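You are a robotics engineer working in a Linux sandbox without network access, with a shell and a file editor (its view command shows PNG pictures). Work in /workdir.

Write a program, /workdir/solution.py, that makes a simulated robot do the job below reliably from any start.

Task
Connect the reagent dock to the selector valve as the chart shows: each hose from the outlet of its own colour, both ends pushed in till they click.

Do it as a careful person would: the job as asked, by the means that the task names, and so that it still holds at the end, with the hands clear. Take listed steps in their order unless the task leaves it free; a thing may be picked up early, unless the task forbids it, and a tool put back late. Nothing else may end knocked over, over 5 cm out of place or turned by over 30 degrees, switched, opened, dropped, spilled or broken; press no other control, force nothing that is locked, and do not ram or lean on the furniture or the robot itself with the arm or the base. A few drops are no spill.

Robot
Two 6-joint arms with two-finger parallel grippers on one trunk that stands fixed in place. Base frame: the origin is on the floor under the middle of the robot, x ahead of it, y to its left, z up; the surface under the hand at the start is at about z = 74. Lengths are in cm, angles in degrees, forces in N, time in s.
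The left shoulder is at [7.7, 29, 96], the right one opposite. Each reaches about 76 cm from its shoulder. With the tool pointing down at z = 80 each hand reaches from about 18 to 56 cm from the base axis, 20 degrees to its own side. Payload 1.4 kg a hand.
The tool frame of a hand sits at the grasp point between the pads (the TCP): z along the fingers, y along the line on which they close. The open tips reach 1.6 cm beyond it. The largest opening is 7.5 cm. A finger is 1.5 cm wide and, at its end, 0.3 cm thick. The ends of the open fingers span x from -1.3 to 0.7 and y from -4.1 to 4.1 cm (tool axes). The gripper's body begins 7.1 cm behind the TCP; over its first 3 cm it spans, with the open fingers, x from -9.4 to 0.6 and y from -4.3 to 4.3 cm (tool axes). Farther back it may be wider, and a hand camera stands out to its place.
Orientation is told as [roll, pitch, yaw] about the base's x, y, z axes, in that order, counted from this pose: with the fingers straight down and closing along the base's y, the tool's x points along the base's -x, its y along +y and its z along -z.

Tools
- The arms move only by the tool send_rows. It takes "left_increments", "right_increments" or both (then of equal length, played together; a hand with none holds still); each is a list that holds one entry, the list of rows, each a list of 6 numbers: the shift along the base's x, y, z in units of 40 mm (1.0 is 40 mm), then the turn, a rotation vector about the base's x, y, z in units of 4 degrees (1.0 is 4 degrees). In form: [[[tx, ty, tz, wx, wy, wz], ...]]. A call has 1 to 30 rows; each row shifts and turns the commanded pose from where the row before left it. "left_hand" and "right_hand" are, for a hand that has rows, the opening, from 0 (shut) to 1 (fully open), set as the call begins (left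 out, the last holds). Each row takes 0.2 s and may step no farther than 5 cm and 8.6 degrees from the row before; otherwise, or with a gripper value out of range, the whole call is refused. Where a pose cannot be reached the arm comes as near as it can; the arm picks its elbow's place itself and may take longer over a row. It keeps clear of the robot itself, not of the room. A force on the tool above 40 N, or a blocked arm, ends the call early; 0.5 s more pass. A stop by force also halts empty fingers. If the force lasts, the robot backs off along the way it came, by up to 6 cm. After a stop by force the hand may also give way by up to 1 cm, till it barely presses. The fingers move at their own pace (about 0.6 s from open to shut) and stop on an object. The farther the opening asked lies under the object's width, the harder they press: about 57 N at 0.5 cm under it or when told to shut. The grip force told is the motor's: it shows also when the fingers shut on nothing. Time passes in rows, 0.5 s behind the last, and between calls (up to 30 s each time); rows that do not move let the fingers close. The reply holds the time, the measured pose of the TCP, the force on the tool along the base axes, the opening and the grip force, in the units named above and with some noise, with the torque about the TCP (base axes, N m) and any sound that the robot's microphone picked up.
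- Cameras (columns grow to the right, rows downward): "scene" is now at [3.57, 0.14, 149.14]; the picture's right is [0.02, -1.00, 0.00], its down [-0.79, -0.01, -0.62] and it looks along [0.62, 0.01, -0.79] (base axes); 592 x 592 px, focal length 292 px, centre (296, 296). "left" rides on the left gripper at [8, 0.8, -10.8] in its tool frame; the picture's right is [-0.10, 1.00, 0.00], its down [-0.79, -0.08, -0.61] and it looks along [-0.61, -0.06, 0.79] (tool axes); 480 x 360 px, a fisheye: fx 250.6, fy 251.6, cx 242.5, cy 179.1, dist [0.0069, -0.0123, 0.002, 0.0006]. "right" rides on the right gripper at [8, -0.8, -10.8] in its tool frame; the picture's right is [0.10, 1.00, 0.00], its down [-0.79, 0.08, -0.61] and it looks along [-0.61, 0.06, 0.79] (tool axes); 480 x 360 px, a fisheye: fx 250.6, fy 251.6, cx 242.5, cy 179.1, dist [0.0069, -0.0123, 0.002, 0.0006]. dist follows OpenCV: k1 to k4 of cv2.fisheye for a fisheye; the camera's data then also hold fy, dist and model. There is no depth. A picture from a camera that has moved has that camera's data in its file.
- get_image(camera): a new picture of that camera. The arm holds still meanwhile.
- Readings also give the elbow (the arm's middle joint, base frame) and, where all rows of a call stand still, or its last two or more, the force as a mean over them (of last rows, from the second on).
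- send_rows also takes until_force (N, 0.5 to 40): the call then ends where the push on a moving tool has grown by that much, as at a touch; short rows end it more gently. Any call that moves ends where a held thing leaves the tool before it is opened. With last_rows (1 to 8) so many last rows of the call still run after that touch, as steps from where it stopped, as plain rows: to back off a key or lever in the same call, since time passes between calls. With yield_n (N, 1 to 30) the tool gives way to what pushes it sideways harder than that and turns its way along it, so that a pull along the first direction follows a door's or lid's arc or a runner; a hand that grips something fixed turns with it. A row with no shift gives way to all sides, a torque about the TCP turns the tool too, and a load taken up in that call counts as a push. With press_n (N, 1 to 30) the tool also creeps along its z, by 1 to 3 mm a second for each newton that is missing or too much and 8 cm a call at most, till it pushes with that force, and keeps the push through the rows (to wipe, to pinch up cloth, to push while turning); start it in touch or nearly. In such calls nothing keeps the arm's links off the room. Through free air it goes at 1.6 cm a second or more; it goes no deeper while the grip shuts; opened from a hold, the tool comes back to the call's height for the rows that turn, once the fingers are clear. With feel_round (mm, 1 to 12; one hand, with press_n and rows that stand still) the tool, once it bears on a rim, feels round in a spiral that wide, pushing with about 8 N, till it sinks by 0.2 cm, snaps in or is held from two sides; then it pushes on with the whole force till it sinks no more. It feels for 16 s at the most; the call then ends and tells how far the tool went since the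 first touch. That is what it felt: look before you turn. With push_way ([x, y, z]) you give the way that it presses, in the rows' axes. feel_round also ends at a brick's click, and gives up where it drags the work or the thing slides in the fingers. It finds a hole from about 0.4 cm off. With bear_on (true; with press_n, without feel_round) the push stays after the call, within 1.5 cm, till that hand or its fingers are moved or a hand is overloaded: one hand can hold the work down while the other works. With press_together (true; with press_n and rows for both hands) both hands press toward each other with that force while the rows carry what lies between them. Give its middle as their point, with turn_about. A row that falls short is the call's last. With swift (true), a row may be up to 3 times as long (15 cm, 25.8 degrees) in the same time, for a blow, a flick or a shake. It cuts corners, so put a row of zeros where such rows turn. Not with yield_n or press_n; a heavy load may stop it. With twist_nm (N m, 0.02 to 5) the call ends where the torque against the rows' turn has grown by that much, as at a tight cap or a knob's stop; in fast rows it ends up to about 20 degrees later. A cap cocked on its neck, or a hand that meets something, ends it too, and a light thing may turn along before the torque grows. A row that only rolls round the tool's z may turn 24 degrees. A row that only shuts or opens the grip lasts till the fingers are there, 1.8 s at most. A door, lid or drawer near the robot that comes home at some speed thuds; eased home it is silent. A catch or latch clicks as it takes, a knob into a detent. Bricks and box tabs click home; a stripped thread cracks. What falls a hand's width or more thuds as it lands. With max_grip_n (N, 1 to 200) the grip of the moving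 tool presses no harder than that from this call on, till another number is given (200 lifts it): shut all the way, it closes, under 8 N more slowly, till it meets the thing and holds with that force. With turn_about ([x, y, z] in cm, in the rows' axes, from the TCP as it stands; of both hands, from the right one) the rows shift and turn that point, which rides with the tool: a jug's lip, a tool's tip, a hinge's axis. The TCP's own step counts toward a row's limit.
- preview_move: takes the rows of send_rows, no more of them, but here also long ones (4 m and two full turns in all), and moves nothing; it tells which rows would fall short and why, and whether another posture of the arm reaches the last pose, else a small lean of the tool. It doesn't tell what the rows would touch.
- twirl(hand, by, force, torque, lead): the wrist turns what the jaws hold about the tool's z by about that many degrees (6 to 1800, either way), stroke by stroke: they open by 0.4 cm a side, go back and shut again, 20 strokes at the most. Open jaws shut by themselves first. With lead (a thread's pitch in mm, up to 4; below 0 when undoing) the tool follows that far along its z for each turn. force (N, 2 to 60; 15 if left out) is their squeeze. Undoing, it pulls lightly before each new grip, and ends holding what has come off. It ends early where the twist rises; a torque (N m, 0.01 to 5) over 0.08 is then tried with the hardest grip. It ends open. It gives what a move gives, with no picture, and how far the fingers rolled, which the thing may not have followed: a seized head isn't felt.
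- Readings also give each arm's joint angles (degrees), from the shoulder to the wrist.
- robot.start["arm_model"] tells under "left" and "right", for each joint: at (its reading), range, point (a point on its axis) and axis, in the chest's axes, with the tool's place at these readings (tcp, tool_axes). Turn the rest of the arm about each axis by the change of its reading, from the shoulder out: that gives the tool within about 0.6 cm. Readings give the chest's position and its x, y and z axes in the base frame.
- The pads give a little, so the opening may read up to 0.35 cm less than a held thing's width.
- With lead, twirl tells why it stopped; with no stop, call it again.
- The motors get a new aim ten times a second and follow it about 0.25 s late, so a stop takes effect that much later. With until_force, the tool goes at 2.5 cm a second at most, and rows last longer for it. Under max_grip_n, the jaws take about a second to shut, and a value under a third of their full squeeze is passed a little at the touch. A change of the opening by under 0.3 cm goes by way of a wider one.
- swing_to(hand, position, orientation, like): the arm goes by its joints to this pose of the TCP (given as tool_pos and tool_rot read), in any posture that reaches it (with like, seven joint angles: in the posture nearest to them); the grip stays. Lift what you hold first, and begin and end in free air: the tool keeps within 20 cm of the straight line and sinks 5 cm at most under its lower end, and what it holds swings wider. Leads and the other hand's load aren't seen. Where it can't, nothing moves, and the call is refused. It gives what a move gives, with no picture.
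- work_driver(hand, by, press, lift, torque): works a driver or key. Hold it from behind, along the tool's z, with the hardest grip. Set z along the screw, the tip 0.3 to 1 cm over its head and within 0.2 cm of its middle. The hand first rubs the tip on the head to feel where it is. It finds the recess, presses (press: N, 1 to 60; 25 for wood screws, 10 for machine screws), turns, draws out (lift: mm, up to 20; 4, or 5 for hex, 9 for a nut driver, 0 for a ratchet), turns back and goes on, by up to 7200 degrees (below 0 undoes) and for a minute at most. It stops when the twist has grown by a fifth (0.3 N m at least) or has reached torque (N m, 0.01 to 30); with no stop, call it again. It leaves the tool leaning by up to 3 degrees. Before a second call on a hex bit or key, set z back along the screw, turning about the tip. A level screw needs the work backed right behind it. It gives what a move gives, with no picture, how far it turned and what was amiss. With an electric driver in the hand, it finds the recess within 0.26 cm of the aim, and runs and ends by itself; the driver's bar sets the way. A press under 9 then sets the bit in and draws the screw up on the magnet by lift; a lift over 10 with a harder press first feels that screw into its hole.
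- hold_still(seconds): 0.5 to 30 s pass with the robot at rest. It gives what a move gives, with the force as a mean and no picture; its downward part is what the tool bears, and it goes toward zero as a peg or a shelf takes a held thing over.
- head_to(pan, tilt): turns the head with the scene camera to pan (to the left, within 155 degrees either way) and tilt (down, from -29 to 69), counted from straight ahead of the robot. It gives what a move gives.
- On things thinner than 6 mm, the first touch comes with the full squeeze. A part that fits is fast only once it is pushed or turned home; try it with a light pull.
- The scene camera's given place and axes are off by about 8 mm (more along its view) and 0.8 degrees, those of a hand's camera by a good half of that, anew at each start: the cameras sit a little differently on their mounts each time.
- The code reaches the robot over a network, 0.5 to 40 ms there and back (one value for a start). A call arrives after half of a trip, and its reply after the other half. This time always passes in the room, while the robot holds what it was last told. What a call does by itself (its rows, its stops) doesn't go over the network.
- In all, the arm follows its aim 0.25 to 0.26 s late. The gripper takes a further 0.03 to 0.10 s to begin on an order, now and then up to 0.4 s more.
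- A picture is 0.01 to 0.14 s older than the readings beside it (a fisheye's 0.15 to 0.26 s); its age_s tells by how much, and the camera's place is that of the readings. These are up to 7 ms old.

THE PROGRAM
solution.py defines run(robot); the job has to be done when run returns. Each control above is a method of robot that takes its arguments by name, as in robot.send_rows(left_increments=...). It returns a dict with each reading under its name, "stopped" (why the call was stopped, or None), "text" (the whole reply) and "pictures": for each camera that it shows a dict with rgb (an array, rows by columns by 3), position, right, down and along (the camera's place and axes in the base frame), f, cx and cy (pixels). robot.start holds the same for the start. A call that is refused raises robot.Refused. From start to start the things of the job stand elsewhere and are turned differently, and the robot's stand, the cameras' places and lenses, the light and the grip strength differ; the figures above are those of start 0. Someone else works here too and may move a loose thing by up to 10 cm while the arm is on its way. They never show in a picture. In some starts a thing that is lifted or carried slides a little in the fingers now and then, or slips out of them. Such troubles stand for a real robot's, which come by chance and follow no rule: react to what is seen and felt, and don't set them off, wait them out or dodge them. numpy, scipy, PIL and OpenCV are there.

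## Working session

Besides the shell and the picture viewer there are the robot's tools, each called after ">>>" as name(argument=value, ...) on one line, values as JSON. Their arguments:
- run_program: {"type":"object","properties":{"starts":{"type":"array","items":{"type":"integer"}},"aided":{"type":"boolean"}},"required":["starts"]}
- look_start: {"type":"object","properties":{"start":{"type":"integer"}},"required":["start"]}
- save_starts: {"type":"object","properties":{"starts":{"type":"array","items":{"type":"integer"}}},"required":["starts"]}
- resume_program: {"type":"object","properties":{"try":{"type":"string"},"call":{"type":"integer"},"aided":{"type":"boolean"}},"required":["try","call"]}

Start 0 reads:
t: 0.0
left_tool_pos: [30.45, 13.89, 98.21]
left_tool_rot: [-0.5, -0.5, -0.8]
left_force: [0.4, 0.8, 0.3]
left_torque: [-0.02, 0.01, -0.01]
left_finger_gap: 7.5
left_finger_force: 0.1
left_joint angles: [29.2, 12.2, 0.0, 90.5, 76.6, 89.8, 28.4]
left_elbow: [12.55, 26.42, 121.52]
right_tool_pos: [30.57, -12.94, 98.22]
right_tool_rot: [0.8, -0.2, 0.9]
right_force: [-1.0, -0.5, 0.8]
right_torque: [0.01, -0.02, 0.05]
right_finger_gap: 7.52
right_finger_force: 0.1
right_joint angles: [30.3, 13.6, 0.0, 88.8, 77.1, 89.4, 29.3]
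right_elbow: [12.94, -25.92, 121.85]
chest position: [0.01, 0.01, 96.0]
chest axes: [[1.0, 0.0, 0.0], [0.0, 1.0, 0.0], [0.0, 0.0, 1.0]]
head pan, tilt: [1.0, 51.9]
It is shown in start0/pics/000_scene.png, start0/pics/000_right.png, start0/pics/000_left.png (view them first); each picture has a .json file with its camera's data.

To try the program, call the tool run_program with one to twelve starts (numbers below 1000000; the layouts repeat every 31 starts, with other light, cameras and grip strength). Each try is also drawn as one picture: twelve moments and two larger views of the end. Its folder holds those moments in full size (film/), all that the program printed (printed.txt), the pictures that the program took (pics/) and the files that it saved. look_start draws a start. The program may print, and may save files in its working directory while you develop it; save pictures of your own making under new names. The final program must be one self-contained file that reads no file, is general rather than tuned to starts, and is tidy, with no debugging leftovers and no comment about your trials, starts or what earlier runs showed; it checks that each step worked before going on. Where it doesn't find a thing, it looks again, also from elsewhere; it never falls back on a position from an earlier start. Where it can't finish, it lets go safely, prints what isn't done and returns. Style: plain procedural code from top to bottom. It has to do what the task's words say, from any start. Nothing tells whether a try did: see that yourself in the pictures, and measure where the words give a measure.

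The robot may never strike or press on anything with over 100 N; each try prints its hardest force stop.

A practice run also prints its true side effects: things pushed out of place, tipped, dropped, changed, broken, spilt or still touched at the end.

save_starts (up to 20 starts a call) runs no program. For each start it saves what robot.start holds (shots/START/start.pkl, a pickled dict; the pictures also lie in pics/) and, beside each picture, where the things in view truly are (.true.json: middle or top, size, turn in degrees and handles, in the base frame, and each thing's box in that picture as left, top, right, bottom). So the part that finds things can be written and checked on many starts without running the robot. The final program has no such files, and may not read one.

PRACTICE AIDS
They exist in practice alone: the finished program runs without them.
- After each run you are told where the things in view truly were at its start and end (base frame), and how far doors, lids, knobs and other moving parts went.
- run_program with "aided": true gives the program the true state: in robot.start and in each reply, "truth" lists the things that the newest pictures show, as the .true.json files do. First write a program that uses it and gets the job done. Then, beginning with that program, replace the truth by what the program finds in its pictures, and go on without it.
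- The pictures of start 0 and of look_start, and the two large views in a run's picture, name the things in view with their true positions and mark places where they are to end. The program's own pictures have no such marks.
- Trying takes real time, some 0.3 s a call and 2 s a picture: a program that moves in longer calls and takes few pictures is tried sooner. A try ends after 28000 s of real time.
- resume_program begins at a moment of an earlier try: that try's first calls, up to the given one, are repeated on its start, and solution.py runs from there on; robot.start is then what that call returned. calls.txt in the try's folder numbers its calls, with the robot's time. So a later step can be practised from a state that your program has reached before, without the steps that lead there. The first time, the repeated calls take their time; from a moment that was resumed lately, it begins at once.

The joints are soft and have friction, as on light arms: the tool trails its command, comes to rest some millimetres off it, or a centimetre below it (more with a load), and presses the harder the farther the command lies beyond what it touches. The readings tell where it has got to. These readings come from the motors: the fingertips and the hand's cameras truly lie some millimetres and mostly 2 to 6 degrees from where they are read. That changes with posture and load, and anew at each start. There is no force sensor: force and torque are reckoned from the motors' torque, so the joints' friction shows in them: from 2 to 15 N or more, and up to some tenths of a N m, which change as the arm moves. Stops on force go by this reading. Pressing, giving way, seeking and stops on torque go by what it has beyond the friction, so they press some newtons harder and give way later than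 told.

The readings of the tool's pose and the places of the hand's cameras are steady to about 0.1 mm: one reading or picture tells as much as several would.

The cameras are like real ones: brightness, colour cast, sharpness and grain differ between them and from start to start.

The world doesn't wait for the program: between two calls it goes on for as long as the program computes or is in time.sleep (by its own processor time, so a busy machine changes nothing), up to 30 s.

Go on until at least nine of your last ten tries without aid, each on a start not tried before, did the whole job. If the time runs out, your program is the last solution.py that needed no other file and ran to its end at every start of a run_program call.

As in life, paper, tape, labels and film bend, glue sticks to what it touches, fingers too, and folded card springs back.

```bash
cd /workdir; ls -laR . | head -50; cat start0/pics/*.json; nproc; python3 -c "import cv2, scipy, numpy; print(cv2.__version__, scipy.__version__, numpy.__version__)"
```

```text
.:
total 16
drwxr-xr-x  4 agent agent 4096 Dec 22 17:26 .
drwxr-xr-x 22 root  root  4096 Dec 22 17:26 ..
drwxr-xr-x  2 agent agent 4096 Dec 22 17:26 pics
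drwxr-xr-x  3 agent agent 4096 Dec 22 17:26 start0

./pics:
total 8
drwxr-xr-x 2 agent agent 4096 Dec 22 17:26 .
drwxr-xr-x 4 agent agent 4096 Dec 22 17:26 ..

./start0:
total 12
drwxr-xr-x 3 agent agent 4096 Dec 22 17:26 .
drwxr-xr-x 4 agent agent 4096 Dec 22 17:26 ..
drwxr-xr-x 2 agent agent 4096 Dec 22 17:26 pics

./start0/pics:
total 896
drwxr-xr-x 2 agent agent   4096 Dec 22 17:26 .
drwxr-xr-x 3 agent agent   4096 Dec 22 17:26 ..
-rw-r--r-- 1 agent agent    272 Jan  1  1970 000_left.json
-rw-r--r-- 1 agent agent 237324 Jan  1  1970 000_left.png
-rw-r--r-- 1 agent agent    271 Jan  1  1970 000_right.json
-rw-r--r-- 1 agent agent 233368 Jan  1  1970 000_right.png
-rw-r--r-- 1 agent agent    193 Jan  1  1970 000_scene.json
-rw-r--r-- 1 agent agent 422565 Jan  1  1970 000_scene.png
{"position": [22.52, 14.82, 109.0], "right": [0.1119, 0.9937, -0.0061], "down": [0.7792, -0.0839, 0.6211], "along": [0.6167, -0.0744, -0.7837], "f": 250.6, "cx": 242.5, "cy": 179.1, "fy": 251.6, "dist": [0.0069, -0.0123, 0.002, 0.0006], "model": "fisheye", "age_s": 0.228}{"position": [22.59, -14.04, 108.93], "right": [-0.1132, 0.9934, 0.0149], "down": [0.7832, 0.0799, 0.6166], "along": [0.6115, 0.0815, -0.787], "f": 250.6, "cx": 242.5, "cy": 179.1, "fy": 251.6, "dist": [0.0069, -0.0123, 0.002, 0.0006], "model": "fisheye", "age_s": 0.179}{"position": [3.57, 0.14, 149.14], "right": [0.017, -0.9999, 0.0], "down": [-0.7866, -0.0134, -0.6173], "along": [0.6172, 0.0105, -0.7867], "f": 292.4, "cx": 296.0, "cy": 296.0, "age_s": 0.018}2
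4.12.0 1.16.1 2.3.5
```

View /workdir/start0/pics/000_scene.png

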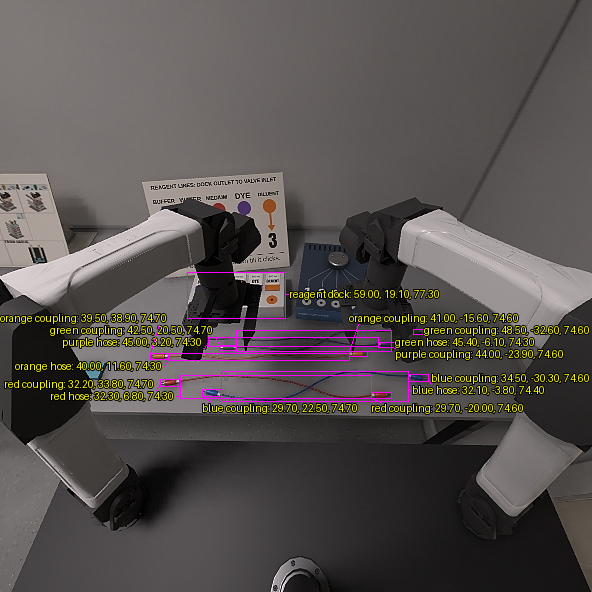

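View /workdir/start0/pics/000_right.png

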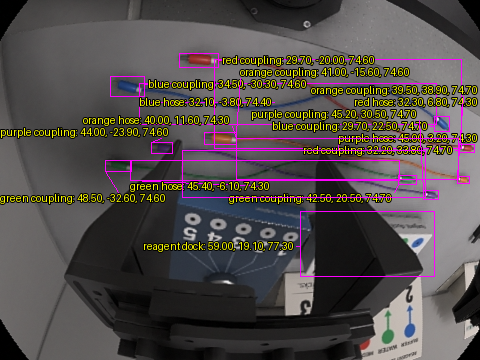

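View /workdir/start0/pics/000_left.png

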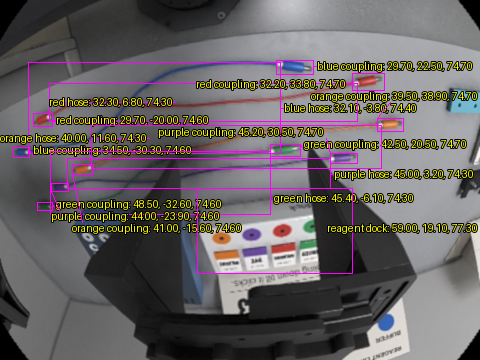

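>>> save_starts(starts=[0,1,2,3,4,5,6,7,8,9,10,11,12,13,14,15,16,17,18,19])

```text
shots/0: start.pkl, pics/000_scene.true.json, pics/000_right.true.json, pics/000_left.true.json
shots/1: start.pkl, pics/000_scene.true.json, pics/000_right.true.json, pics/000_left.true.json
shots/2: start.pkl, pics/000_scene.true.json, pics/000_right.true.json, pics/000_left.true.json
shots/3: start.pkl, pics/000_scene.true.json, pics/000_right.true.json, pics/000_left.true.json
shots/4: start.pkl, pics/000_scene.true.json, pics/000_right.true.json, pics/000_left.true.json
shots/5: start.pkl, pics/000_scene.true.json, pics/000_right.true.json, pics/000_left.true.json
shots/6: start.pkl, pics/000_scene.true.json, pics/000_right.true.json, pics/000_left.true.json
shots/7: start.pkl, pics/000_scene.true.json, pics/000_right.true.json, pics/000_left.true.json
shots/8: start.pkl, pics/000_scene.true.json, pics/000_right.true.json, pics/000_left.true.json
shots/9: start.pkl, pics/000_scene.true.json, pics/000_right.true.json, pics/000_left.true.json
shots/10: start.pkl, pics/000_scene.true.json, pics/000_right.true.json, pics/000_left.true.json
shots/11: start.pkl, pics/000_scene.true.json, pics/000_right.true.json, pics/000_left.true.json
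shots/12: start.pkl, pics/000_scene.true.json, pics/000_right.true.json, pics/000_left.true.json
shots/13: start.pkl, pics/000_scene.true.json, pics/000_right.true.json, pics/000_left.true.json
shots/14: start.pkl, pics/000_scene.true.json, pics/000_right.true.json, pics/000_left.true.json
shots/15: start.pkl, pics/000_scene.true.json, pics/000_right.true.json, pics/000_left.true.json
shots/16: start.pkl, pics/000_scene.true.json, pics/000_right.true.json, pics/000_left.true.json
shots/17: start.pkl, pics/000_scene.true.json, pics/000_right.true.json, pics/000_left.true.json
shots/18: start.pkl, pics/000_scene.true.json, pics/000_right.true.json, pics/000_left.true.json
shots/19: start.pkl, pics/000_scene.true.json, pics/000_right.true.json, pics/000_left.true.json
```

>>> look_start(start=1)

```text
t: 0.0
left_tool_pos: [30.35, 14.13, 98.25]
left_tool_rot: [-1.1, -0.5, -0.3]
left_force: [0.0, 0.8, 0.6]
left_torque: [-0.06, -0.02, 0.01]
left_finger_gap: 7.5
left_finger_force: 0.1
left_joint angles: [28.6, 11.4, 0.0, 91.4, 76.3, 89.3, 28.3]
left_elbow: [12.37, 26.83, 122.03]
right_tool_pos: [26.07, -8.06, 98.15]
right_tool_rot: [0.3, -0.5, 1.1]
right_force: [-0.3, 0.9, -0.3]
right_torque: [0.01, -0.04, 0.0]
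right_finger_gap: 7.51
right_finger_force: 0.0
right_joint angles: [42.0, 12.0, 0.0, 90.9, 76.6, 90.1, 40.9]
right_elbow: [11.64, -25.0, 122.01]
chest position: [-0.01, -0.01, 95.99]
chest axes: [[1.0, 0.0, 0.0], [0.0, 1.0, 0.0], [0.0, 0.0, 1.0]]
head pan, tilt: [3.1, 58.3]
pictures: runs/002_start1/pics/000_scene.png, runs/002_start1/pics/000_right.png, runs/002_start1/pics/000_left.png
```

>>> save_starts(starts=[20,21,22,23,24,25,26,27,28,29,30])

```text
shots/20: start.pkl, pics/000_scene.true.json, pics/000_right.true.json, pics/000_left.true.json
shots/21: start.pkl, pics/000_scene.true.json, pics/000_right.true.json, pics/000_left.true.json
shots/22: start.pkl, pics/000_scene.true.json, pics/000_right.true.json, pics/000_left.true.json
shots/23: start.pkl, pics/000_scene.true.json, pics/000_right.true.json, pics/000_left.true.json
shots/24: start.pkl, pics/000_scene.true.json, pics/000_right.true.json, pics/000_left.true.json
shots/25: start.pkl, pics/000_scene.true.json, pics/000_right.true.json, pics/000_left.true.json
shots/26: start.pkl, pics/000_scene.true.json, pics/000_right.true.json, pics/000_left.true.json
shots/27: start.pkl, pics/000_scene.true.json, pics/000_right.true.json, pics/000_left.true.json
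shots/28: start.pkl, pics/000_scene.true.json, pics/000_right.true.json, pics/000_left.true.json
shots/29: start.pkl, pics/000_scene.true.json, pics/000_right.true.json, pics/000_left.true.json
shots/30: start.pkl, pics/000_scene.true.json, pics/000_right.true.json, pics/000_left.true.json
```

```bash
cd /workdir; ls shots/0 shots/0/pics; cat shots/0/pics/000_scene.true.json; echo; python3 -c "
import pickle
d=pickle.load(open('shots/0/start.pkl','rb'))
for k,v in d.items():
    if k!='pictures': print(k,':',v)
for k,v in d['pictures'].items(): print(k,{a:(b if a!='rgb' else b.shape) for a,b in v.items()})
"
```

```text
shots/0:
pics
start.pkl

shots/0/pics:
000_left.json
000_left.png
000_left.true.json
000_right.json
000_right.png
000_right.true.json
000_scene.json
000_scene.png
000_scene.true.json
{"time_s": 0.0, "things": [{"name": "blue hose", "centre": [32.1, -3.8, 74.4], "corners": [[29.2, 20.3, 74.7], [29.2, 20.3, 74.7], [34.9, -28.1, 74.6], [34.9, -28.1, 74.6]], "top_z": 74.7, "box": [221, 371, 408, 401]}, {"name": "blue coupling", "centre": [29.7, 22.5, 74.7], "size": [1.4, 1.4, 4.9], "yaw": -12.0, "tilt": 90, "foot_top_z": [73.7, 75.6], "box": [202, 389, 221, 396]}, {"name": "blue coupling", "centre": [34.5, -30.3, 74.6], "size": [1.4, 1.4, 4.9], "yaw": -11.0, "tilt": 90, "foot_top_z": [73.7, 75.6], "box": [408, 374, 428, 381]}, {"name": "green hose", "centre": [45.4, -6.1, 74.3], "corners": [[42.6, 18.3, 74.7], [42.6, 18.3, 74.7], [48.7, -30.4, 74.6], [48.7, -30.4, 74.6]], "top_z": 74.7, "box": [236, 330, 391, 351]}, {"name": "green coupling", "centre": [42.5, 20.5, 74.7], "size": [1.4, 1.4, 4.9], "yaw": 2.0, "tilt": 90, "foot_top_z": [73.7, 75.6], "box": [219, 345, 236, 350]}, {"name": "green coupling", "centre": [48.5, -32.6, 74.6], "size": [1.4, 1.4, 4.9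], "yaw": -5.0, "tilt": 90, "foot_top_z": [73.7, 75.6], "box": [413, 329, 423, 334]}, {"name": "red hose", "centre": [32.3, 6.8, 74.3], "corners": [[32.5, 31.6, 74.7], [29.7, -17.8, 74.6], [29.7, -17.8, 74.6], [32.5, 31.6, 74.7]], "top_z": 74.7, "box": [180, 375, 371, 398]}, {"name": "red coupling", "centre": [32.2, 33.8, 74.7], "size": [1.4, 1.4, 4.9], "yaw": 10.0, "tilt": 90, "foot_top_z": [73.7, 75.6], "box": [160, 379, 180, 386]}, {"name": "red coupling", "centre": [29.7, -20.0, 74.6], "size": [1.4, 1.4, 4.9], "yaw": 1.0, "tilt": 90, "foot_top_z": [73.7, 75.6], "box": [371, 392, 391, 398]}, {"name": "purple hose", "centre": [45.0, 3.2, 74.3], "corners": [[45.1, 28.2, 74.7], [45.1, 28.2, 74.7], [44.1, -21.7, 74.6], [44.1, -21.7, 74.6]], "top_z": 74.7, "box": [208, 337, 378, 346]}, {"name": "purple coupling", "centre": [45.2, 30.5, 74.7], "size": [1.4, 1.4, 4.9], "yaw": 0.0, "tilt": 90, "foot_top_z": [73.7, 75.6]}, {"name": "purple coupling", "centre": [44.0, -23.9, 74.6], "size": [1.4, 1.4, 4.9], "yaw": -2.0, "tilt": 90, "foot_top_z": [73.7, 75.6], "box": [378, 342, 391, 347]}, {"name": "orange hose", "centre": [40.0, 11.6, 74.3], "corners": [[39.6, 36.6, 74.7], [39.6, 36.6, 74.7], [40.9, -13.4, 74.6], [40.9, -13.4, 74.6]], "top_z": 74.7, "box": [168, 353, 349, 360]}, {"name": "orange coupling", "centre": [39.5, 38.9, 74.7], "size": [1.4, 1.4, 4.9], "yaw": 2.0, "tilt": 90, "foot_top_z": [73.7, 75.6], "box": [150, 353, 168, 359]}, {"name": "orange coupling", "centre": [41.0, -15.6, 74.6], "size": [1.4, 1.4, 4.9], "yaw": 2.0, "tilt": 90, "foot_top_z": [73.7, 75.6], "box": [349, 351, 367, 356]}, {"name": "reagent dock", "centre": [59.0, 19.1, 77.3], "size": [28.0, 13.5, 6.7], "yaw": -88.0, "tilt": 0, "foot_top_z": [74.0, 80.7], "box": [187, 272, 285, 318]}]}
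stopped : None
text : t: 0.0
left_tool_pos: [30.45, 13.89, 98.21]
left_tool_rot: [-0.5, -0.5, -0.8]
left_force: [0.4, 0.8, 0.3]
left_torque: [-0.02, 0.01, -0.01]
left_finger_gap: 7.5
left_finger_force: 0.1
left_joint angles: [29.2, 12.2, 0.0, 90.5, 76.6, 89.8, 28.4]
left_elbow: [12.55, 26.42, 121.52]
right_tool_pos: [30.57, -12.94, 98.22]
right_tool_rot: [0.8, -0.2, 0.9]
right_force: [-1.0, -0.5, 0.8]
right_torque: [0.01, -0.02, 0.05]
right_finger_gap: 7.52
right_finger_force: 0.1
right_joint angles: [30.3, 13.6, 0.0, 88.8, 77.1, 89.4, 29.3]
right_elbow: [12.94, -25.92, 121.85]
chest position: [0.01, 0.01, 96.0]
chest axes: [[1.0, 0.0, 0.0], [0.0, 1.0, 0.0], [0.0, 0.0, 1.0]]
head pan, tilt: [1.0, 51.9]
t : 0.0
left_tool_pos : [30.45, 13.89, 98.21]
left_tool_rot : [-0.5, -0.5, -0.8]
left_force : [0.4, 0.8, 0.3]
left_torque : [-0.02, 0.01, -0.01]
left_finger_gap : 7.5
left_finger_force : 0.1
left_joint angles : [29.2, 12.2, 0.0, 90.5, 76.6, 89.8, 28.4]
left_elbow : [12.55, 26.42, 121.52]
right_tool_pos : [30.57, -12.94, 98.22]
right_tool_rot : [0.8, -0.2, 0.9]
right_force : [-1.0, -0.5, 0.8]
right_torque : [0.01, -0.02, 0.05]
right_finger_gap : 7.52
right_finger_force : 0.1
right_joint angles : [30.3, 13.6, 0.0, 88.8, 77.1, 89.4, 29.3]
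right_elbow : [12.94, -25.92, 121.85]
chest position : [0.01, 0.01, 96.0]
chest axes : [[1.0, 0.0, 0.0], [0.0, 1.0, 0.0], [0.0, 0.0, 1.0]]
head pan, tilt : [1.0, 51.9]
arm_model : {'left': {'at': [29.19, 12.15, 0.0, 90.55, 76.6, 89.82, 28.39], 'range': [[-148.0, 173.0], [-88.0, 118.0], [0.0, 0.0], [2.0, 175.0], [-88.0, 88.0], [2.0, 178.0], [-118.0, 118.0]], 'point': [[6.0, 30.0, -4.09], [7.74, 29.02, 0.0], [7.74, 29.02, 0.0], [12.6, 26.31, 25.81], [34.61, 14.01, 26.27], [38.14, 12.04, 18.92], [34.73, 13.94, 15.35]], 'axis': [[0.0, 0.0, -1.0], [0.4877, 0.873, 0.0], [0.0, 0.0, 0.0], [0.4877, 0.873, 0.0], [0.4877, 0.873, 0.0], [0.873, -0.4877, 0.0123], [-0.0091, 0.0088, 0.9999]], 'slides': [False, False, False, False, False, False, False], 'tcp': [30.45, 13.88, 2.21], 'tool_axes': [[-0.9999, 0.0139, -0.0093], [0.0139, 0.9999, -0.0087], [0.0091, -0.0088, -0.9999]]}, 'right': {'at': [30.26, 13.6, 0.0, 88.77, 77.08, 89.38, 29.34], 'range': [[-148.0, 173.0], [-88.0, 118.0], [0.0, 0.0], [2.0, 175.0], [-88.0, 88.0], [2.0, 178.0], [-118.0, 118.0]], 'point': [[6.0, -30.0, -4.09], [7.73, -28.99, 0.0], [7.73, -28.99, 0.0], [13.09, -25.86, 25.66], [34.87, -13.15, 26.28], [38.34, -11.13, 18.92], [34.94, -13.07, 15.35]], 'axis': [[0.0, 0.0, 1.0], [-0.5039, 0.8637, 0.0], [0.0, 0.0, 0.0], [-0.5039, 0.8637, 0.0], [-0.5039, 0.8637, 0.0], [-0.8637, -0.5039, -0.0098], [0.003, 0.0143, -0.9999]], 'slides': [False, False, False, False, False, False, False], 'tcp': [30.58, -12.95, 2.23], 'tool_axes': [[-0.9999, -0.016, -0.0033], [-0.0161, 0.9998, 0.0142], [0.003, 0.0143, -0.9999]]}}
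scene {'position': array([3.5700e+00, 1.4000e-01, 1.4914e+02]), 'right': array([ 0.017 , -0.9999,  0.    ]), 'down': array([-0.7866, -0.0134, -0.6173]), 'along': array([ 0.6172,  0.0105, -0.7867]), 'f': 292.4, 'cx': 296.0, 'cy': 296.0, 'age_s': 0.018, 'rgb': (592, 592, 3)}
right {'position': array([ 22.59, -14.04, 108.93]), 'right': array([-0.1132,  0.9934,  0.0149]), 'down': array([0.7832, 0.0799, 0.6166]), 'along': array([ 0.6115,  0.0815, -0.787 ]), 'f': 250.6, 'cx': 242.5, 'cy': 179.1, 'fy': 251.6, 'dist': array([ 0.0069, -0.0123,  0.002 ,  0.0006]), 'model': 'fisheye', 'age_s': 0.179, 'rgb': (360, 480, 3)}
left {'position': array([ 22.52,  14.82, 109.  ]), 'right': array([ 0.1119,  0.9937, -0.0061]), 'down': array([ 0.7792, -0.0839,  0.6211]), 'along': array([ 0.6167, -0.0744, -0.7837]), 'f': 250.6, 'cx': 242.5, 'cy': 179.1, 'fy': 251.6, 'dist': array([ 0.0069, -0.0123,  0.002 ,  0.0006]), 'model': 'fisheye', 'age_s': 0.228, 'rgb': (360, 480, 3)}
```

View /workdir/runs/002_start1/pics/000_scene.png

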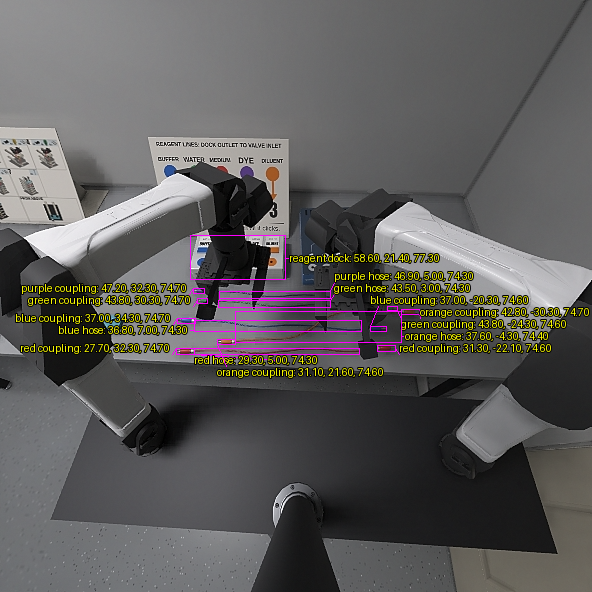

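```bash
cd /workdir; python3 -c "
import json,glob,pickle
for s in range(31):
    th={}
    for c in ['scene','left','right']:
        for t in json.load(open(f'shots/{s}/pics/000_{c}.true.json'))['things']:
            th[(t['name'],tuple(t['centre']))]=t
    d=pickle.load(open(f'shots/{s}/start.pkl','rb'))
    print(s, d['head pan, tilt'], d['left_tool_pos'], d['right_tool_pos'], d['pictures']['scene']['position'])
    for k,t in sorted(th.items()):
        if 'hose' in k[0]: continue
        if 'coupling' in k[0]: print('  ',k[0][:2],t['centre'],t['yaw'],end='')
    print()
    for k,t in sorted(th.items()):
        if 'hose' in k[0] or 'coupling' in k[0]: continue
        print('   ',t)
"
mkdir -p v; python3 -c "
import cv2,numpy as np
ims=[cv2.imread(f'shots/{s}/pics/000_scene.png')[100:460,40:552] for s in range(12)]
cv2.imwrite('v/a.png',np.vstack([np.hstack(ims[i*3:i*3+3]) for i in range(4)]))
"
```

```text
0 [1.0, 51.9] [30.45, 13.89, 98.21] [30.57, -12.94, 98.22] [3.5700e+00 1.4000e-01 1.4914e+02]
   bl [29.7, 22.5, 74.7] -12.0   bl [34.5, -30.3, 74.6] -11.0   gr [42.5, 20.5, 74.7] 2.0   gr [48.5, -32.6, 74.6] -5.0   or [39.5, 38.9, 74.7] 2.0   or [41.0, -15.6, 74.6] 2.0   pu [44.0, -23.9, 74.6] -2.0   pu [45.2, 30.5, 74.7] 0.0   re [29.7, -20.0, 74.6] 1.0   re [32.2, 33.8, 74.7] 10.0
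    {'name': 'reagent dock', 'centre': [59.0, 19.1, 77.3], 'size': [28.0, 13.5, 6.7], 'yaw': -88.0, 'tilt': 0, 'foot_top_z': [74.0, 80.7], 'box': [300, 211, 434, 276]}
1 [3.1, 58.3] [30.35, 14.13, 98.25] [26.07, -8.06, 98.15] [  2.8    0.39 148.27]
   bl [37.0, -20.3, 74.6] 0.0   bl [37.0, 34.3, 74.7] 1.0   gr [43.8, -24.3, 74.6] 0.0   gr [43.8, 30.3, 74.7] 1.0   or [31.1, 21.6, 74.6] -178.0   or [42.8, -30.3, 74.7] 180.0   pu [47.2, -22.3, 74.6] 0.0   pu [47.2, 32.3, 74.7] 1.0   re [27.7, 32.3, 74.7] 5.0   re [31.3, -22.1, 74.6] 4.0
    {'name': 'reagent dock', 'centre': [58.6, 21.4, 77.3], 'size': [28.0, 13.5, 6.7], 'yaw': -87.0, 'tilt': 0, 'foot_top_z': [74.0, 80.7], 'box': [286, 206, 419, 271]}
2 [4.4, 59.2] [30.84, 13.9, 98.19] [29.62, -15.21, 101.47] [  2.67   0.56 148.14]
   bl [31.0, -18.1, 74.6] -1.0   bl [32.0, 36.4, 74.7] 0.0   gr [38.8, -29.3, 74.6] 0.0   gr [38.8, 25.3, 74.7] 1.0   or [33.9, -26.3, 74.6] -1.0   or [34.9, 28.2, 74.7] 0.0   pu [42.2, -27.3, 74.6] 0.0   pu [42.2, 27.3, 74.7] 1.0   re [26.8, -27.6, 74.6] -2.0   re [29.0, 26.8, 74.7] -1.0
    {'name': 'reagent dock', 'centre': [52.8, 16.1, 77.3], 'size': [28.0, 13.5, 6.7], 'yaw': -96.0, 'tilt': 0, 'foot_top_z': [74.0, 80.7], 'box': [315, 155, 432, 235]}
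3 [5.5, 61.2] [29.86, 15.31, 100.64] [30.64, -13.94, 100.98] [  2.4    0.67 147.91]
   bl [28.7, 38.4, 74.7] 2.0   bl [29.9, -16.0, 74.6] 2.0   gr [38.5, 19.5, 74.7] 1.0   gr [44.0, -34.0, 74.6] -1.0   or [35.9, -15.2, 74.6] -1.0   or [36.6, 39.3, 74.7] 0.0   pu [38.8, -23.5, 74.6] -7.0   pu [41.3, 30.8, 74.7] -2.0   re [26.2, -24.2, 74.6] -3.0   re [30.0, 30.2, 74.7] -3.0
    {'name': 'reagent dock', 'centre': [52.6, 18.0, 77.3], 'size': [28.0, 13.5, 6.7], 'yaw': -86.0, 'tilt': 0, 'foot_top_z': [74.0, 80.7], 'box': [319, 161, 440, 232]}
4 [21.7, 62.3] [28.57, 27.82, 98.14] [27.04, -1.48, 98.33] [  1.79   2.55 147.76]
   bl [29.3, 49.5, 74.7] 3.0   bl [31.1, -5.0, 74.6] 2.0   gr [33.3, 33.1, 74.8] -148.0   gr [42.0, -18.7, 74.7] -175.0   or [33.5, -12.8, 74.6] -1.0   or [34.5, 41.7, 74.7] 0.0   pu [38.2, 45.9, 74.6] -172.0   pu [39.4, -8.1, 74.7] -175.0   re [24.4, 37.4, 74.7] 5.0   re [27.7, -17.0, 74.6] 4.0
    {'name': 'reagent dock', 'centre': [52.7, 29.8, 77.3], 'size': [28.0, 13.5, 6.7], 'yaw': -86.0, 'tilt': 0, 'foot_top_z': [74.0, 80.7], 'box': [301, 195, 438, 268]}
5 [-6.4, 61.5] [30.45, 14.57, 98.22] [28.98, -16.71, 98.1] [  2.35  -0.78 147.87]
   bl [32.0, -25.3, 74.6] 0.0   bl [32.0, 29.3, 74.7] 1.0   gr [38.3, 14.4, 74.7] 3.0   gr [43.2, -39.5, 74.6] 3.0   or [36.3, -30.1, 74.6] -1.0   or [37.0, 24.4, 74.7] 0.0   pu [39.6, -30.0, 74.6] 11.0   pu [40.7, 24.2, 74.7] 0.0   re [22.9, 18.5, 74.7] 10.0   re [31.9, -35.3, 74.6] 9.0
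    {'name': 'reagent dock', 'centre': [52.3, 14.9, 77.3], 'size': [28.0, 13.5, 6.7], 'yaw': -93.0, 'tilt': 0, 'foot_top_z': [74.0, 80.7], 'box': [337, 180, 464, 268]}
6 [7.8, 60.7] [33.18, 21.76, 98.1] [26.43, -7.72, 102.18] [  2.43   0.96 147.96]
   bl [32.0, -15.3, 74.6] 0.0   bl [32.0, 39.3, 74.7] 1.0   gr [36.8, 27.0, 74.7] 10.0   gr [45.6, -26.7, 74.6] 3.0   or [35.4, -16.3, 74.6] 0.0   or [35.4, 38.3, 74.7] 1.0   pu [41.2, -17.5, 74.6] 2.0   pu [41.3, 36.8, 74.7] 10.0   re [25.0, 31.4, 74.7] 8.0   re [31.7, -22.7, 74.6] 7.0
    {'name': 'reagent dock', 'centre': [52.9, 24.4, 77.3], 'size': [28.0, 13.5, 6.7], 'yaw': -96.0, 'tilt': 0, 'foot_top_z': [74.0, 80.7], 'box': [324, 174, 431, 253]}
7 [12.0, 61.5] [31.12, 24.49, 100.96] [26.97, -1.37, 98.32] [  2.23   1.45 147.86]
   bl [32.0, -10.3, 74.6] 0.0   bl [32.0, 44.3, 74.7] 1.0   gr [40.3, 32.7, 74.7] 3.0   gr [42.3, -21.7, 74.6] 2.0   or [36.1, -12.6, 74.6] -2.0   or [38.0, 41.9, 74.7] -1.0   pu [46.8, -3.5, 74.6] 12.0   pu [50.3, 50.3, 74.7] -7.0   re [23.2, -17.1, 74.6] -5.0   re [27.9, 37.2, 74.7] -4.0
    {'name': 'reagent dock', 'centre': [53.7, 29.6, 77.3], 'size': [28.0, 13.5, 6.7], 'yaw': -86.0, 'tilt': 0, 'foot_top_z': [74.0, 80.7], 'box': [348, 199, 435, 268]}
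8 [1.8, 58.0] [30.92, 13.2, 98.16] [26.57, -7.68, 98.11] [  2.84   0.23 148.3 ]
   bl [35.8, -14.6, 74.6] -3.0   bl [38.8, 39.8, 74.7] -2.0   gr [37.4, -34.6, 74.6] -6.0   gr [43.0, 19.7, 74.7] -5.0   or [44.6, -15.0, 74.6] 0.0   or [45.0, 39.5, 74.7] 0.0   pu [47.2, -26.7, 74.6] 0.0   pu [47.5, 27.8, 74.7] 0.0   re [30.0, 25.4, 74.7] 2.0   re [30.5, -29.1, 74.6] 1.0
    {'name': 'reagent dock', 'centre': [58.2, 19.0, 77.3], 'size': [28.0, 13.5, 6.7], 'yaw': -85.0, 'tilt': 0, 'foot_top_z': [74.0, 80.7], 'box': [267, 207, 401, 271]}
9 [14.9, 62.0] [32.77, 22.53, 98.18] [26.59, -5.09, 101.4] [  2.1    1.78 147.8 ]
   bl [30.9, -5.0, 74.6] -7.0   bl [37.5, 49.1, 74.7] -6.0   gr [38.8, -19.3, 74.6] 0.0   gr [38.8, 35.3, 74.7] 1.0   or [33.7, -12.5, 74.6] -4.0   or [38.0, 41.9, 74.7] -4.0   pu [42.2, 34.5, 74.7] 2.0   pu [43.5, -20.0, 74.6] 1.0   re [24.7, -12.8, 74.6] -7.0   re [31.2, 41.4, 74.7] -6.0
    {'name': 'reagent dock', 'centre': [52.0, 25.6, 77.3], 'size': [28.0, 13.5, 6.7], 'yaw': -91.0, 'tilt': 0, 'foot_top_z': [74.0, 80.7], 'box': [323, 180, 434, 260]}
10 [15.0, 58.8] [29.46, 26.25, 102.75] [26.91, -0.94, 98.36] [  2.49   1.9  148.21]
   bl [35.5, -1.9, 74.6] -8.0   bl [45.7, 50.7, 74.6] -13.0   gr [44.7, -21.8, 74.6] 0.0   gr [44.8, 32.7, 74.7] 1.0   or [38.9, -12.0, 74.6] -4.0   or [40.0, 41.6, 74.6] 21.0   pu [46.5, -4.6, 74.6] -4.0   pu [50.2, 49.8, 74.7] -3.0   re [28.6, 42.0, 74.7] 5.0   re [31.9, -12.4, 74.6] 3.0
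    {'name': 'reagent dock', 'centre': [57.8, 30.1, 77.3], 'size': [28.0, 13.5, 6.7], 'yaw': -88.0, 'tilt': 0, 'foot_top_z': [74.0, 80.7], 'box': [349, 205, 426, 265]}
11 [9.4, 60.4] [33.5, 21.19, 98.16] [26.01, -8.08, 100.79] [  2.44   1.16 148.  ]
   bl [32.0, -15.3, 74.6] 0.0   bl [32.0, 39.3, 74.7] 1.0   gr [38.8, -19.3, 74.6] 0.0   gr [38.8, 35.3, 74.7] 1.0   or [35.6, -11.2, 74.6] 0.0   or [35.8, 43.3, 74.7] 1.0   pu [42.3, -12.5, 74.6] 0.0   pu [42.7, 42.0, 74.7] 0.0   re [25.2, 26.2, 74.7] 10.0   re [33.7, -27.7, 74.6] 9.0
    {'name': 'reagent dock', 'centre': [53.3, 25.4, 77.3], 'size': [28.0, 13.5, 6.7], 'yaw': -88.0, 'tilt': 0, 'foot_top_z': [74.0, 80.7], 'box': [332, 187, 437, 257]}
12 [2.4, 54.6] [28.63, 17.76, 100.4] [31.44, -11.36, 98.22] [  3.25   0.33 148.75]
   bl [29.4, -30.6, 74.6] -2.0   bl [31.7, 23.9, 74.7] -2.0   gr [44.8, 25.4, 74.7] 8.0   gr [51.2, -28.5, 74.6] 5.0   or [34.1, -27.1, 74.6] -5.0   or [39.3, 27.1, 74.7] -5.0   pu [46.8, -27.5, 74.6] 2.0   pu [48.5, 27.0, 74.7] 0.0   re [31.3, -13.8, 74.6] -10.0   re [40.4, 39.9, 74.7] -9.0
    {'name': 'reagent dock', 'centre': [58.7, 19.4, 77.3], 'size': [28.0, 13.5, 6.7], 'yaw': -92.0, 'tilt': 0, 'foot_top_z': [74.0, 80.7], 'box': [329, 183, 431, 254]}
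13 [12.6, 61.2] [29.3, 26.82, 98.09] [26.83, -5.03, 98.19] [  2.27   1.53 147.9 ]
   bl [32.0, -10.2, 74.6] 0.0   bl [32.0, 44.3, 74.7] 1.0   gr [37.7, 35.5, 74.7] 2.0   gr [40.1, -19.0, 74.6] 3.0   or [33.6, -5.1, 74.7] 42.0   or [38.5, 44.9, 74.7] -13.0   pu [43.3, -5.3, 74.6] -5.0   pu [48.4, 48.9, 74.7] -10.0   re [25.4, -19.4, 74.6] -4.0   re [27.9, 35.0, 74.7] -2.0
    {'name': 'reagent dock', 'centre': [51.6, 30.5, 77.3], 'size': [28.0, 13.5, 6.7], 'yaw': -90.0, 'tilt': 0, 'foot_top_z': [74.0, 80.7], 'box': [330, 182, 446, 256]}
14 [3.3, 59.3] [30.16, 13.53, 98.28] [26.28, -7.38, 98.12] [  2.68   0.42 148.14]
   bl [33.2, -31.8, 74.6] -3.0   bl [35.9, 22.7, 74.7] -2.0   gr [43.8, -24.3, 74.6] 0.0   gr [43.8, 30.3, 74.7] 1.0   or [38.9, -20.9, 74.6] 0.0   or [39.2, 33.6, 74.7] 0.0   pu [45.7, -15.3, 74.6] -4.0   pu [49.6, 39.0, 74.7] -3.0   re [27.9, -22.3, 74.6] -3.0   re [30.6, 32.1, 74.7] -2.0
    {'name': 'reagent dock', 'centre': [58.1, 20.2, 77.3], 'size': [28.0, 13.5, 6.7], 'yaw': -89.0, 'tilt': 0, 'foot_top_z': [74.0, 80.7], 'box': [279, 196, 411, 258]}
15 [-2.1, 60.7] [31.67, 11.04, 98.19] [29.94, -14.35, 98.24] [  2.49  -0.25 147.96]
   bl [27.3, 32.8, 74.7] 4.0   bl [29.9, -21.6, 74.6] 3.0   gr [38.8, -29.3, 74.6] 0.0   gr [38.8, 25.3, 74.7] 1.0   or [34.0, 32.4, 74.7] 3.0   or [36.1, -22.0, 74.6] 2.0   pu [40.4, -19.8, 74.6] -6.0   pu [45.8, 34.4, 74.7] -5.0   re [22.5, -33.7, 74.6] -2.0   re [24.4, 20.8, 74.7] -1.0
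    {'name': 'reagent dock', 'centre': [53.3, 13.8, 77.3], 'size': [28.0, 13.5, 6.7], 'yaw': -85.0, 'tilt': 0, 'foot_top_z': [74.0, 80.7], 'box': [300, 183, 442, 256]}
16 [14.2, 62.9] [28.57, 17.73, 101.74] [26.77, -6.16, 98.18] [  1.99   1.66 147.69]
   bl [24.3, 27.2, 74.7] -13.0   bl [27.4, -25.9, 74.6] -3.0   gr [38.7, 27.9, 74.7] -1.0   gr [47.2, -25.2, 74.6] 8.0   or [33.7, -19.7, 74.6] -2.0   or [35.5, 34.8, 74.7] 0.0   pu [29.0, -5.1, 74.7] -76.0   pu [39.6, 40.8, 74.7] 10.0   re [22.9, -12.3, 74.6] 4.0   re [29.9, 41.3, 74.7] -7.0
    {'name': 'reagent dock', 'centre': [52.4, 26.5, 77.3], 'size': [28.0, 13.5, 6.7], 'yaw': -92.0, 'tilt': 0, 'foot_top_z': [74.0, 80.7], 'box': [330, 180, 439, 255]}
17 [6.7, 61.0] [27.58, 18.87, 102.73] [26.77, -5.84, 98.1] [  2.4    0.82 147.92]
   bl [25.4, 27.9, 74.7] 15.0   bl [32.3, -26.3, 74.6] 5.0   gr [38.8, -19.3, 74.6] 0.0   gr [38.8, 35.3, 74.7] 1.0   or [33.6, 37.9, 74.7] 2.0   or [34.6, -16.6, 74.6] 1.0   pu [43.8, -21.5, 74.6] 0.0   pu [43.8, 33.0, 74.7] 1.0   re [25.5, -17.8, 74.6] -1.0   re [26.6, 36.7, 74.7] 0.0
    {'name': 'reagent dock', 'centre': [53.9, 24.3, 77.3], 'size': [28.0, 13.5, 6.7], 'yaw': -91.0, 'tilt': 0, 'foot_top_z': [74.0, 80.7], 'box': [287, 186, 423, 257]}
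18 [10.1, 61.8] [29.52, 15.53, 98.26] [26.81, -5.38, 98.18] [  2.24   1.23 147.82]
   bl [32.0, -15.3, 74.6] 0.0   bl [32.0, 39.3, 74.7] 1.0   gr [37.7, -27.8, 74.6] -2.0   gr [39.9, 26.7, 74.7] -1.0   or [35.4, -16.3, 74.6] 0.0   or [35.4, 38.3, 74.7] 1.0   pu [42.4, -9.7, 74.6] -7.0   pu [49.1, 44.3, 74.6] -5.0   re [27.4, -23.5, 74.6] -1.0   re [28.2, 31.0, 74.7] 0.0
    {'name': 'reagent dock', 'centre': [53.2, 24.8, 77.3], 'size': [28.0, 13.5, 6.7], 'yaw': -85.0, 'tilt': 0, 'foot_top_z': [74.0, 80.7], 'box': [338, 198, 436, 269]}
19 [-5.6, 58.2] [30.68, 13.05, 100.43] [33.86, -20.33, 98.18] [  2.79  -0.73 148.28]
   bl [29.1, 22.2, 74.7] 2.0   bl [30.0, -32.3, 74.6] 1.0   gr [42.3, 20.8, 74.7] 2.0   gr [43.0, -33.7, 74.6] 1.0   or [39.6, 27.8, 74.7] 2.0   or [40.8, -26.7, 74.6] 1.0   pu [45.1, -27.3, 74.6] 0.0   pu [45.6, 27.2, 74.7] 0.0   re [33.2, 23.9, 74.7] 3.0   re [34.6, -30.6, 74.6] 2.0
    {'name': 'reagent dock', 'centre': [57.4, 15.8, 77.3], 'size': [28.0, 13.5, 6.7], 'yaw': -94.0, 'tilt': 0, 'foot_top_z': [74.0, 80.7], 'box': [344, 164, 466, 241]}
20 [6.0, 60.1] [30.38, 14.55, 98.13] [26.15, -8.08, 102.18] [  2.54   0.75 148.04]
   bl [32.0, -20.3, 74.6] 0.0   bl [32.0, 34.3, 74.7] 1.0   gr [38.8, -24.3, 74.6] 0.0   gr [38.8, 30.3, 74.7] 1.0   or [35.4, -21.3, 74.6] 0.0   or [35.4, 33.3, 74.7] 1.0   pu [42.3, 28.1, 74.7] 1.0   pu [42.4, -26.4, 74.6] 0.0   re [25.9, 24.9, 74.7] 5.0   re [29.7, -29.5, 74.6] 4.0
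    {'name': 'reagent dock', 'centre': [52.9, 20.8, 77.3], 'size': [28.0, 13.5, 6.7], 'yaw': -86.0, 'tilt': 0, 'foot_top_z': [74.0, 80.7], 'box': [288, 186, 412, 255]}
21 [11.0, 61.8] [33.34, 21.43, 98.13] [26.79, -3.98, 98.28] [  2.22   1.33 147.83]
   bl [30.0, 43.8, 74.7] 2.0   bl [32.3, -10.4, 74.7] 3.0   gr [36.8, -7.8, 74.6] -6.0   gr [48.2, 45.4, 74.7] -14.0   or [27.5, -21.6, 74.6] -1.0   or [34.8, 31.6, 74.7] 7.0   pu [40.8, -11.1, 74.7] 158.0   pu [41.2, 41.5, 74.6] 166.0   re [28.0, 23.7, 74.7] -4.0   re [36.8, -29.2, 74.6] -1.0
    {'name': 'reagent dock', 'centre': [52.3, 23.6, 77.3], 'size': [28.0, 13.5, 6.7], 'yaw': -88.0, 'tilt': 0, 'foot_top_z': [74.0, 80.7], 'box': [289, 181, 428, 251]}
22 [10.5, 59.6] [31.92, 23.7, 98.14] [26.95, -5.84, 98.15] [  2.52   1.31 148.1 ]
   bl [34.9, 46.4, 74.7] -11.0   bl [43.2, -5.6, 74.6] 0.0   gr [40.4, -23.8, 74.6] -3.0   gr [40.8, 29.4, 74.7] -18.0   or [34.9, -7.1, 74.6] -3.0   or [44.8, 46.4, 74.7] -10.0   pu [42.4, 27.2, 74.7] 2.0   pu [45.5, -27.2, 74.6] 4.0   re [28.6, -8.9, 74.6] -11.0   re [39.5, 44.2, 74.7] -3.0
    {'name': 'reagent dock', 'centre': [53.5, 24.2, 77.3], 'size': [28.0, 13.5, 6.7], 'yaw': -86.0, 'tilt': 0, 'foot_top_z': [74.0, 80.7], 'box': [339, 201, 438, 272]}
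23 [7.1, 59.2] [30.25, 14.21, 101.61] [31.68, -9.98, 98.31] [  2.64   0.91 148.15]
   bl [36.5, -14.1, 74.6] -4.0   bl [40.8, 40.2, 74.7] -3.0   gr [43.8, -24.3, 74.6] 0.0   gr [43.8, 30.3, 74.6] 1.0   or [39.7, -26.9, 74.6] 0.0   or [41.9, 27.4, 74.7] -5.0   pu [47.3, 29.5, 74.7] 6.0   pu [52.3, -24.8, 74.6] 5.0   re [27.3, 27.9, 74.7] 2.0   re [27.7, -26.6, 74.6] 1.0
    {'name': 'reagent dock', 'centre': [58.2, 20.4, 77.3], 'size': [28.0, 13.5, 6.7], 'yaw': -85.0, 'tilt': 0, 'foot_top_z': [74.0, 80.7], 'box': [354, 197, 448, 268]}
24 [17.5, 59.5] [33.4, 21.91, 98.18] [26.96, -1.51, 98.36] [  2.31   2.18 148.11]
   bl [36.1, -0.1, 74.7] -3.0   bl [43.4, 53.7, 74.7] -8.0   gr [35.1, -21.4, 74.6] -6.0   gr [42.7, 32.5, 74.7] -7.0   or [29.9, 33.5, 74.6] 25.0   or [40.7, -19.3, 74.6] 4.0   pu [47.8, -16.7, 74.6] 0.0   pu [48.1, 37.8, 74.7] 0.0   re [32.7, 41.7, 74.6] 2.0   re [41.1, -11.0, 74.6] 29.0
    {'name': 'reagent dock', 'centre': [58.4, 29.2, 77.3], 'size': [28.0, 13.5, 6.7], 'yaw': -94.0, 'tilt': 0, 'foot_top_z': [74.0, 80.7], 'box': [282, 221, 413, 290]}
25 [8.0, 60.9] [31.02, 24.75, 98.08] [26.79, -2.95, 98.32] [  2.4    0.98 147.94]
   bl [24.6, 26.2, 74.7] 1.0   bl [31.9, -27.3, 74.6] 8.0   gr [37.7, 29.6, 74.7] 7.0   gr [43.1, -24.7, 74.6] 6.0   or [34.2, -16.8, 74.6] 0.0   or [34.6, 37.7, 74.7] 0.0   pu [39.5, 37.0, 74.7] 4.0   pu [43.0, -17.4, 74.6] 4.0   re [26.4, -14.0, 74.6] 2.0   re [28.0, 40.3, 74.7] -1.0
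    {'name': 'reagent dock', 'centre': [52.4, 25.1, 77.3], 'size': [28.0, 13.5, 6.7], 'yaw': -92.0, 'tilt': 0, 'foot_top_z': [74.0, 80.7], 'box': [295, 194, 435, 274]}
26 [0.5, 57.1] [24.86, 11.1, 103.04] [24.9, -10.85, 102.96] [2.9600e+00 7.0000e-02 1.4842e+02]
   bl [37.0, 34.5, 74.7] 1.0   bl [43.3, -18.5, 75.1] 30.0   gr [43.8, -24.2, 74.7] 7.0   gr [43.8, 30.3, 74.7] 1.0   or [40.8, 20.0, 74.7] 1.0   or [43.8, -34.4, 74.6] 4.0   pu [35.1, -29.8, 74.6] -4.0   pu [47.1, 21.8, 74.7] 13.0   re [30.6, -23.4, 74.6] -2.0   re [32.6, 31.1, 74.7] -1.0
    {'name': 'reagent dock', 'centre': [58.5, 21.4, 77.3], 'size': [28.0, 13.5, 6.7], 'yaw': -92.0, 'tilt': 0, 'foot_top_z': [74.0, 80.7], 'box': [290, 202, 410, 266]}
27 [3.6, 58.6] [29.94, 14.68, 101.77] [31.66, -10.9, 98.13] [  2.75   0.47 148.23]
   bl [28.4, 28.4, 74.7] 3.0   bl [30.0, -26.1, 74.6] 2.0   gr [43.6, 30.2, 74.7] 5.0   gr [43.8, -24.3, 74.6] 0.0   or [41.5, -9.5, 74.7] 21.0   or [46.0, 43.1, 74.7] -4.0   pu [35.6, -33.3, 74.6] -13.0   pu [46.4, 19.9, 74.7] -6.0   re [34.0, -13.4, 74.6] 0.0   re [34.4, 41.2, 74.7] 1.0
    {'name': 'reagent dock', 'centre': [58.4, 17.7, 77.3], 'size': [28.0, 13.5, 6.7], 'yaw': -88.0, 'tilt': 0, 'foot_top_z': [74.0, 80.7], 'box': [286, 187, 423, 252]}
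28 [10.6, 62.0] [31.22, 24.16, 98.16] [27.24, -2.47, 98.14] [  2.2    1.28 147.8 ]
   bl [32.0, -10.3, 74.6] 0.0   bl [32.0, 44.3, 74.7] 1.0   gr [35.7, -20.9, 74.6] -4.0   gr [40.2, 33.4, 74.7] -4.0   or [36.2, 43.9, 74.7] 1.0   or [39.6, -10.2, 74.7] 14.0   pu [40.4, 45.3, 74.7] 3.0   pu [42.6, -9.2, 74.6] 2.0   re [24.4, 29.2, 74.7] 1.0   re [24.6, -25.3, 74.6] 0.0
    {'name': 'reagent dock', 'centre': [53.2, 26.6, 77.3], 'size': [28.0, 13.5, 6.7], 'yaw': -89.0, 'tilt': 0, 'foot_top_z': [74.0, 80.7], 'box': [280, 185, 416, 251]}
29 [-2.9, 62.8] [27.08, 44.56, 98.0] [29.06, -16.31, 98.19] [  2.21  -0.34 147.7 ]
   bl [35.4, -36.7, 74.6] -2.0   bl [37.1, 17.7, 74.7] -1.0   gr [44.4, 18.0, 74.7] 4.0   gr [48.2, -36.1, 74.6] 7.0   or [38.8, 28.6, 74.7] 3.0   or [40.9, -25.9, 74.6] 2.0   pu [45.2, 31.8, 74.6] -179.0   pu [49.3, -22.7, 74.7] -171.0   re [28.8, -27.0, 74.6] 0.0   re [28.8, 27.5, 74.7] 1.0
    {'name': 'head block', 'centre': [35.0, 52.6, 74.7], 'size': [10.2, 4.4, 1.4], 'yaw': -90.0, 'tilt': 0, 'foot_top_z': [74.0, 75.4], 'box': [484, 163, 508, 185]}
30 [14.1, 52.0] [35.18, 27.33, 98.21] [29.71, -40.12, 97.78] [  3.31   1.98 149.12]
   bl [35.5, 30.9, 74.7] 2.0   bl [48.5, -20.6, 74.6] 6.0   gr [41.7, -19.3, 74.7] 177.0   gr [44.2, 34.7, 74.6] -178.0   or [38.1, 45.5, 74.7] 10.0   or [40.2, -8.0, 74.6] 9.0   pu [47.2, -7.1, 74.6] 2.0   pu [47.3, 47.4, 74.7] 0.0   re [29.1, 40.5, 74.7] 7.0   re [34.6, -13.7, 74.6] 6.0
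    {'name': 'reagent dock', 'centre': [58.3, 30.3, 77.3], 'size': [28.0, 13.5, 6.7], 'yaw': -88.0, 'tilt': 0, 'foot_top_z': [74.0, 80.7], 'box': [436, 192, 510, 252]}
```

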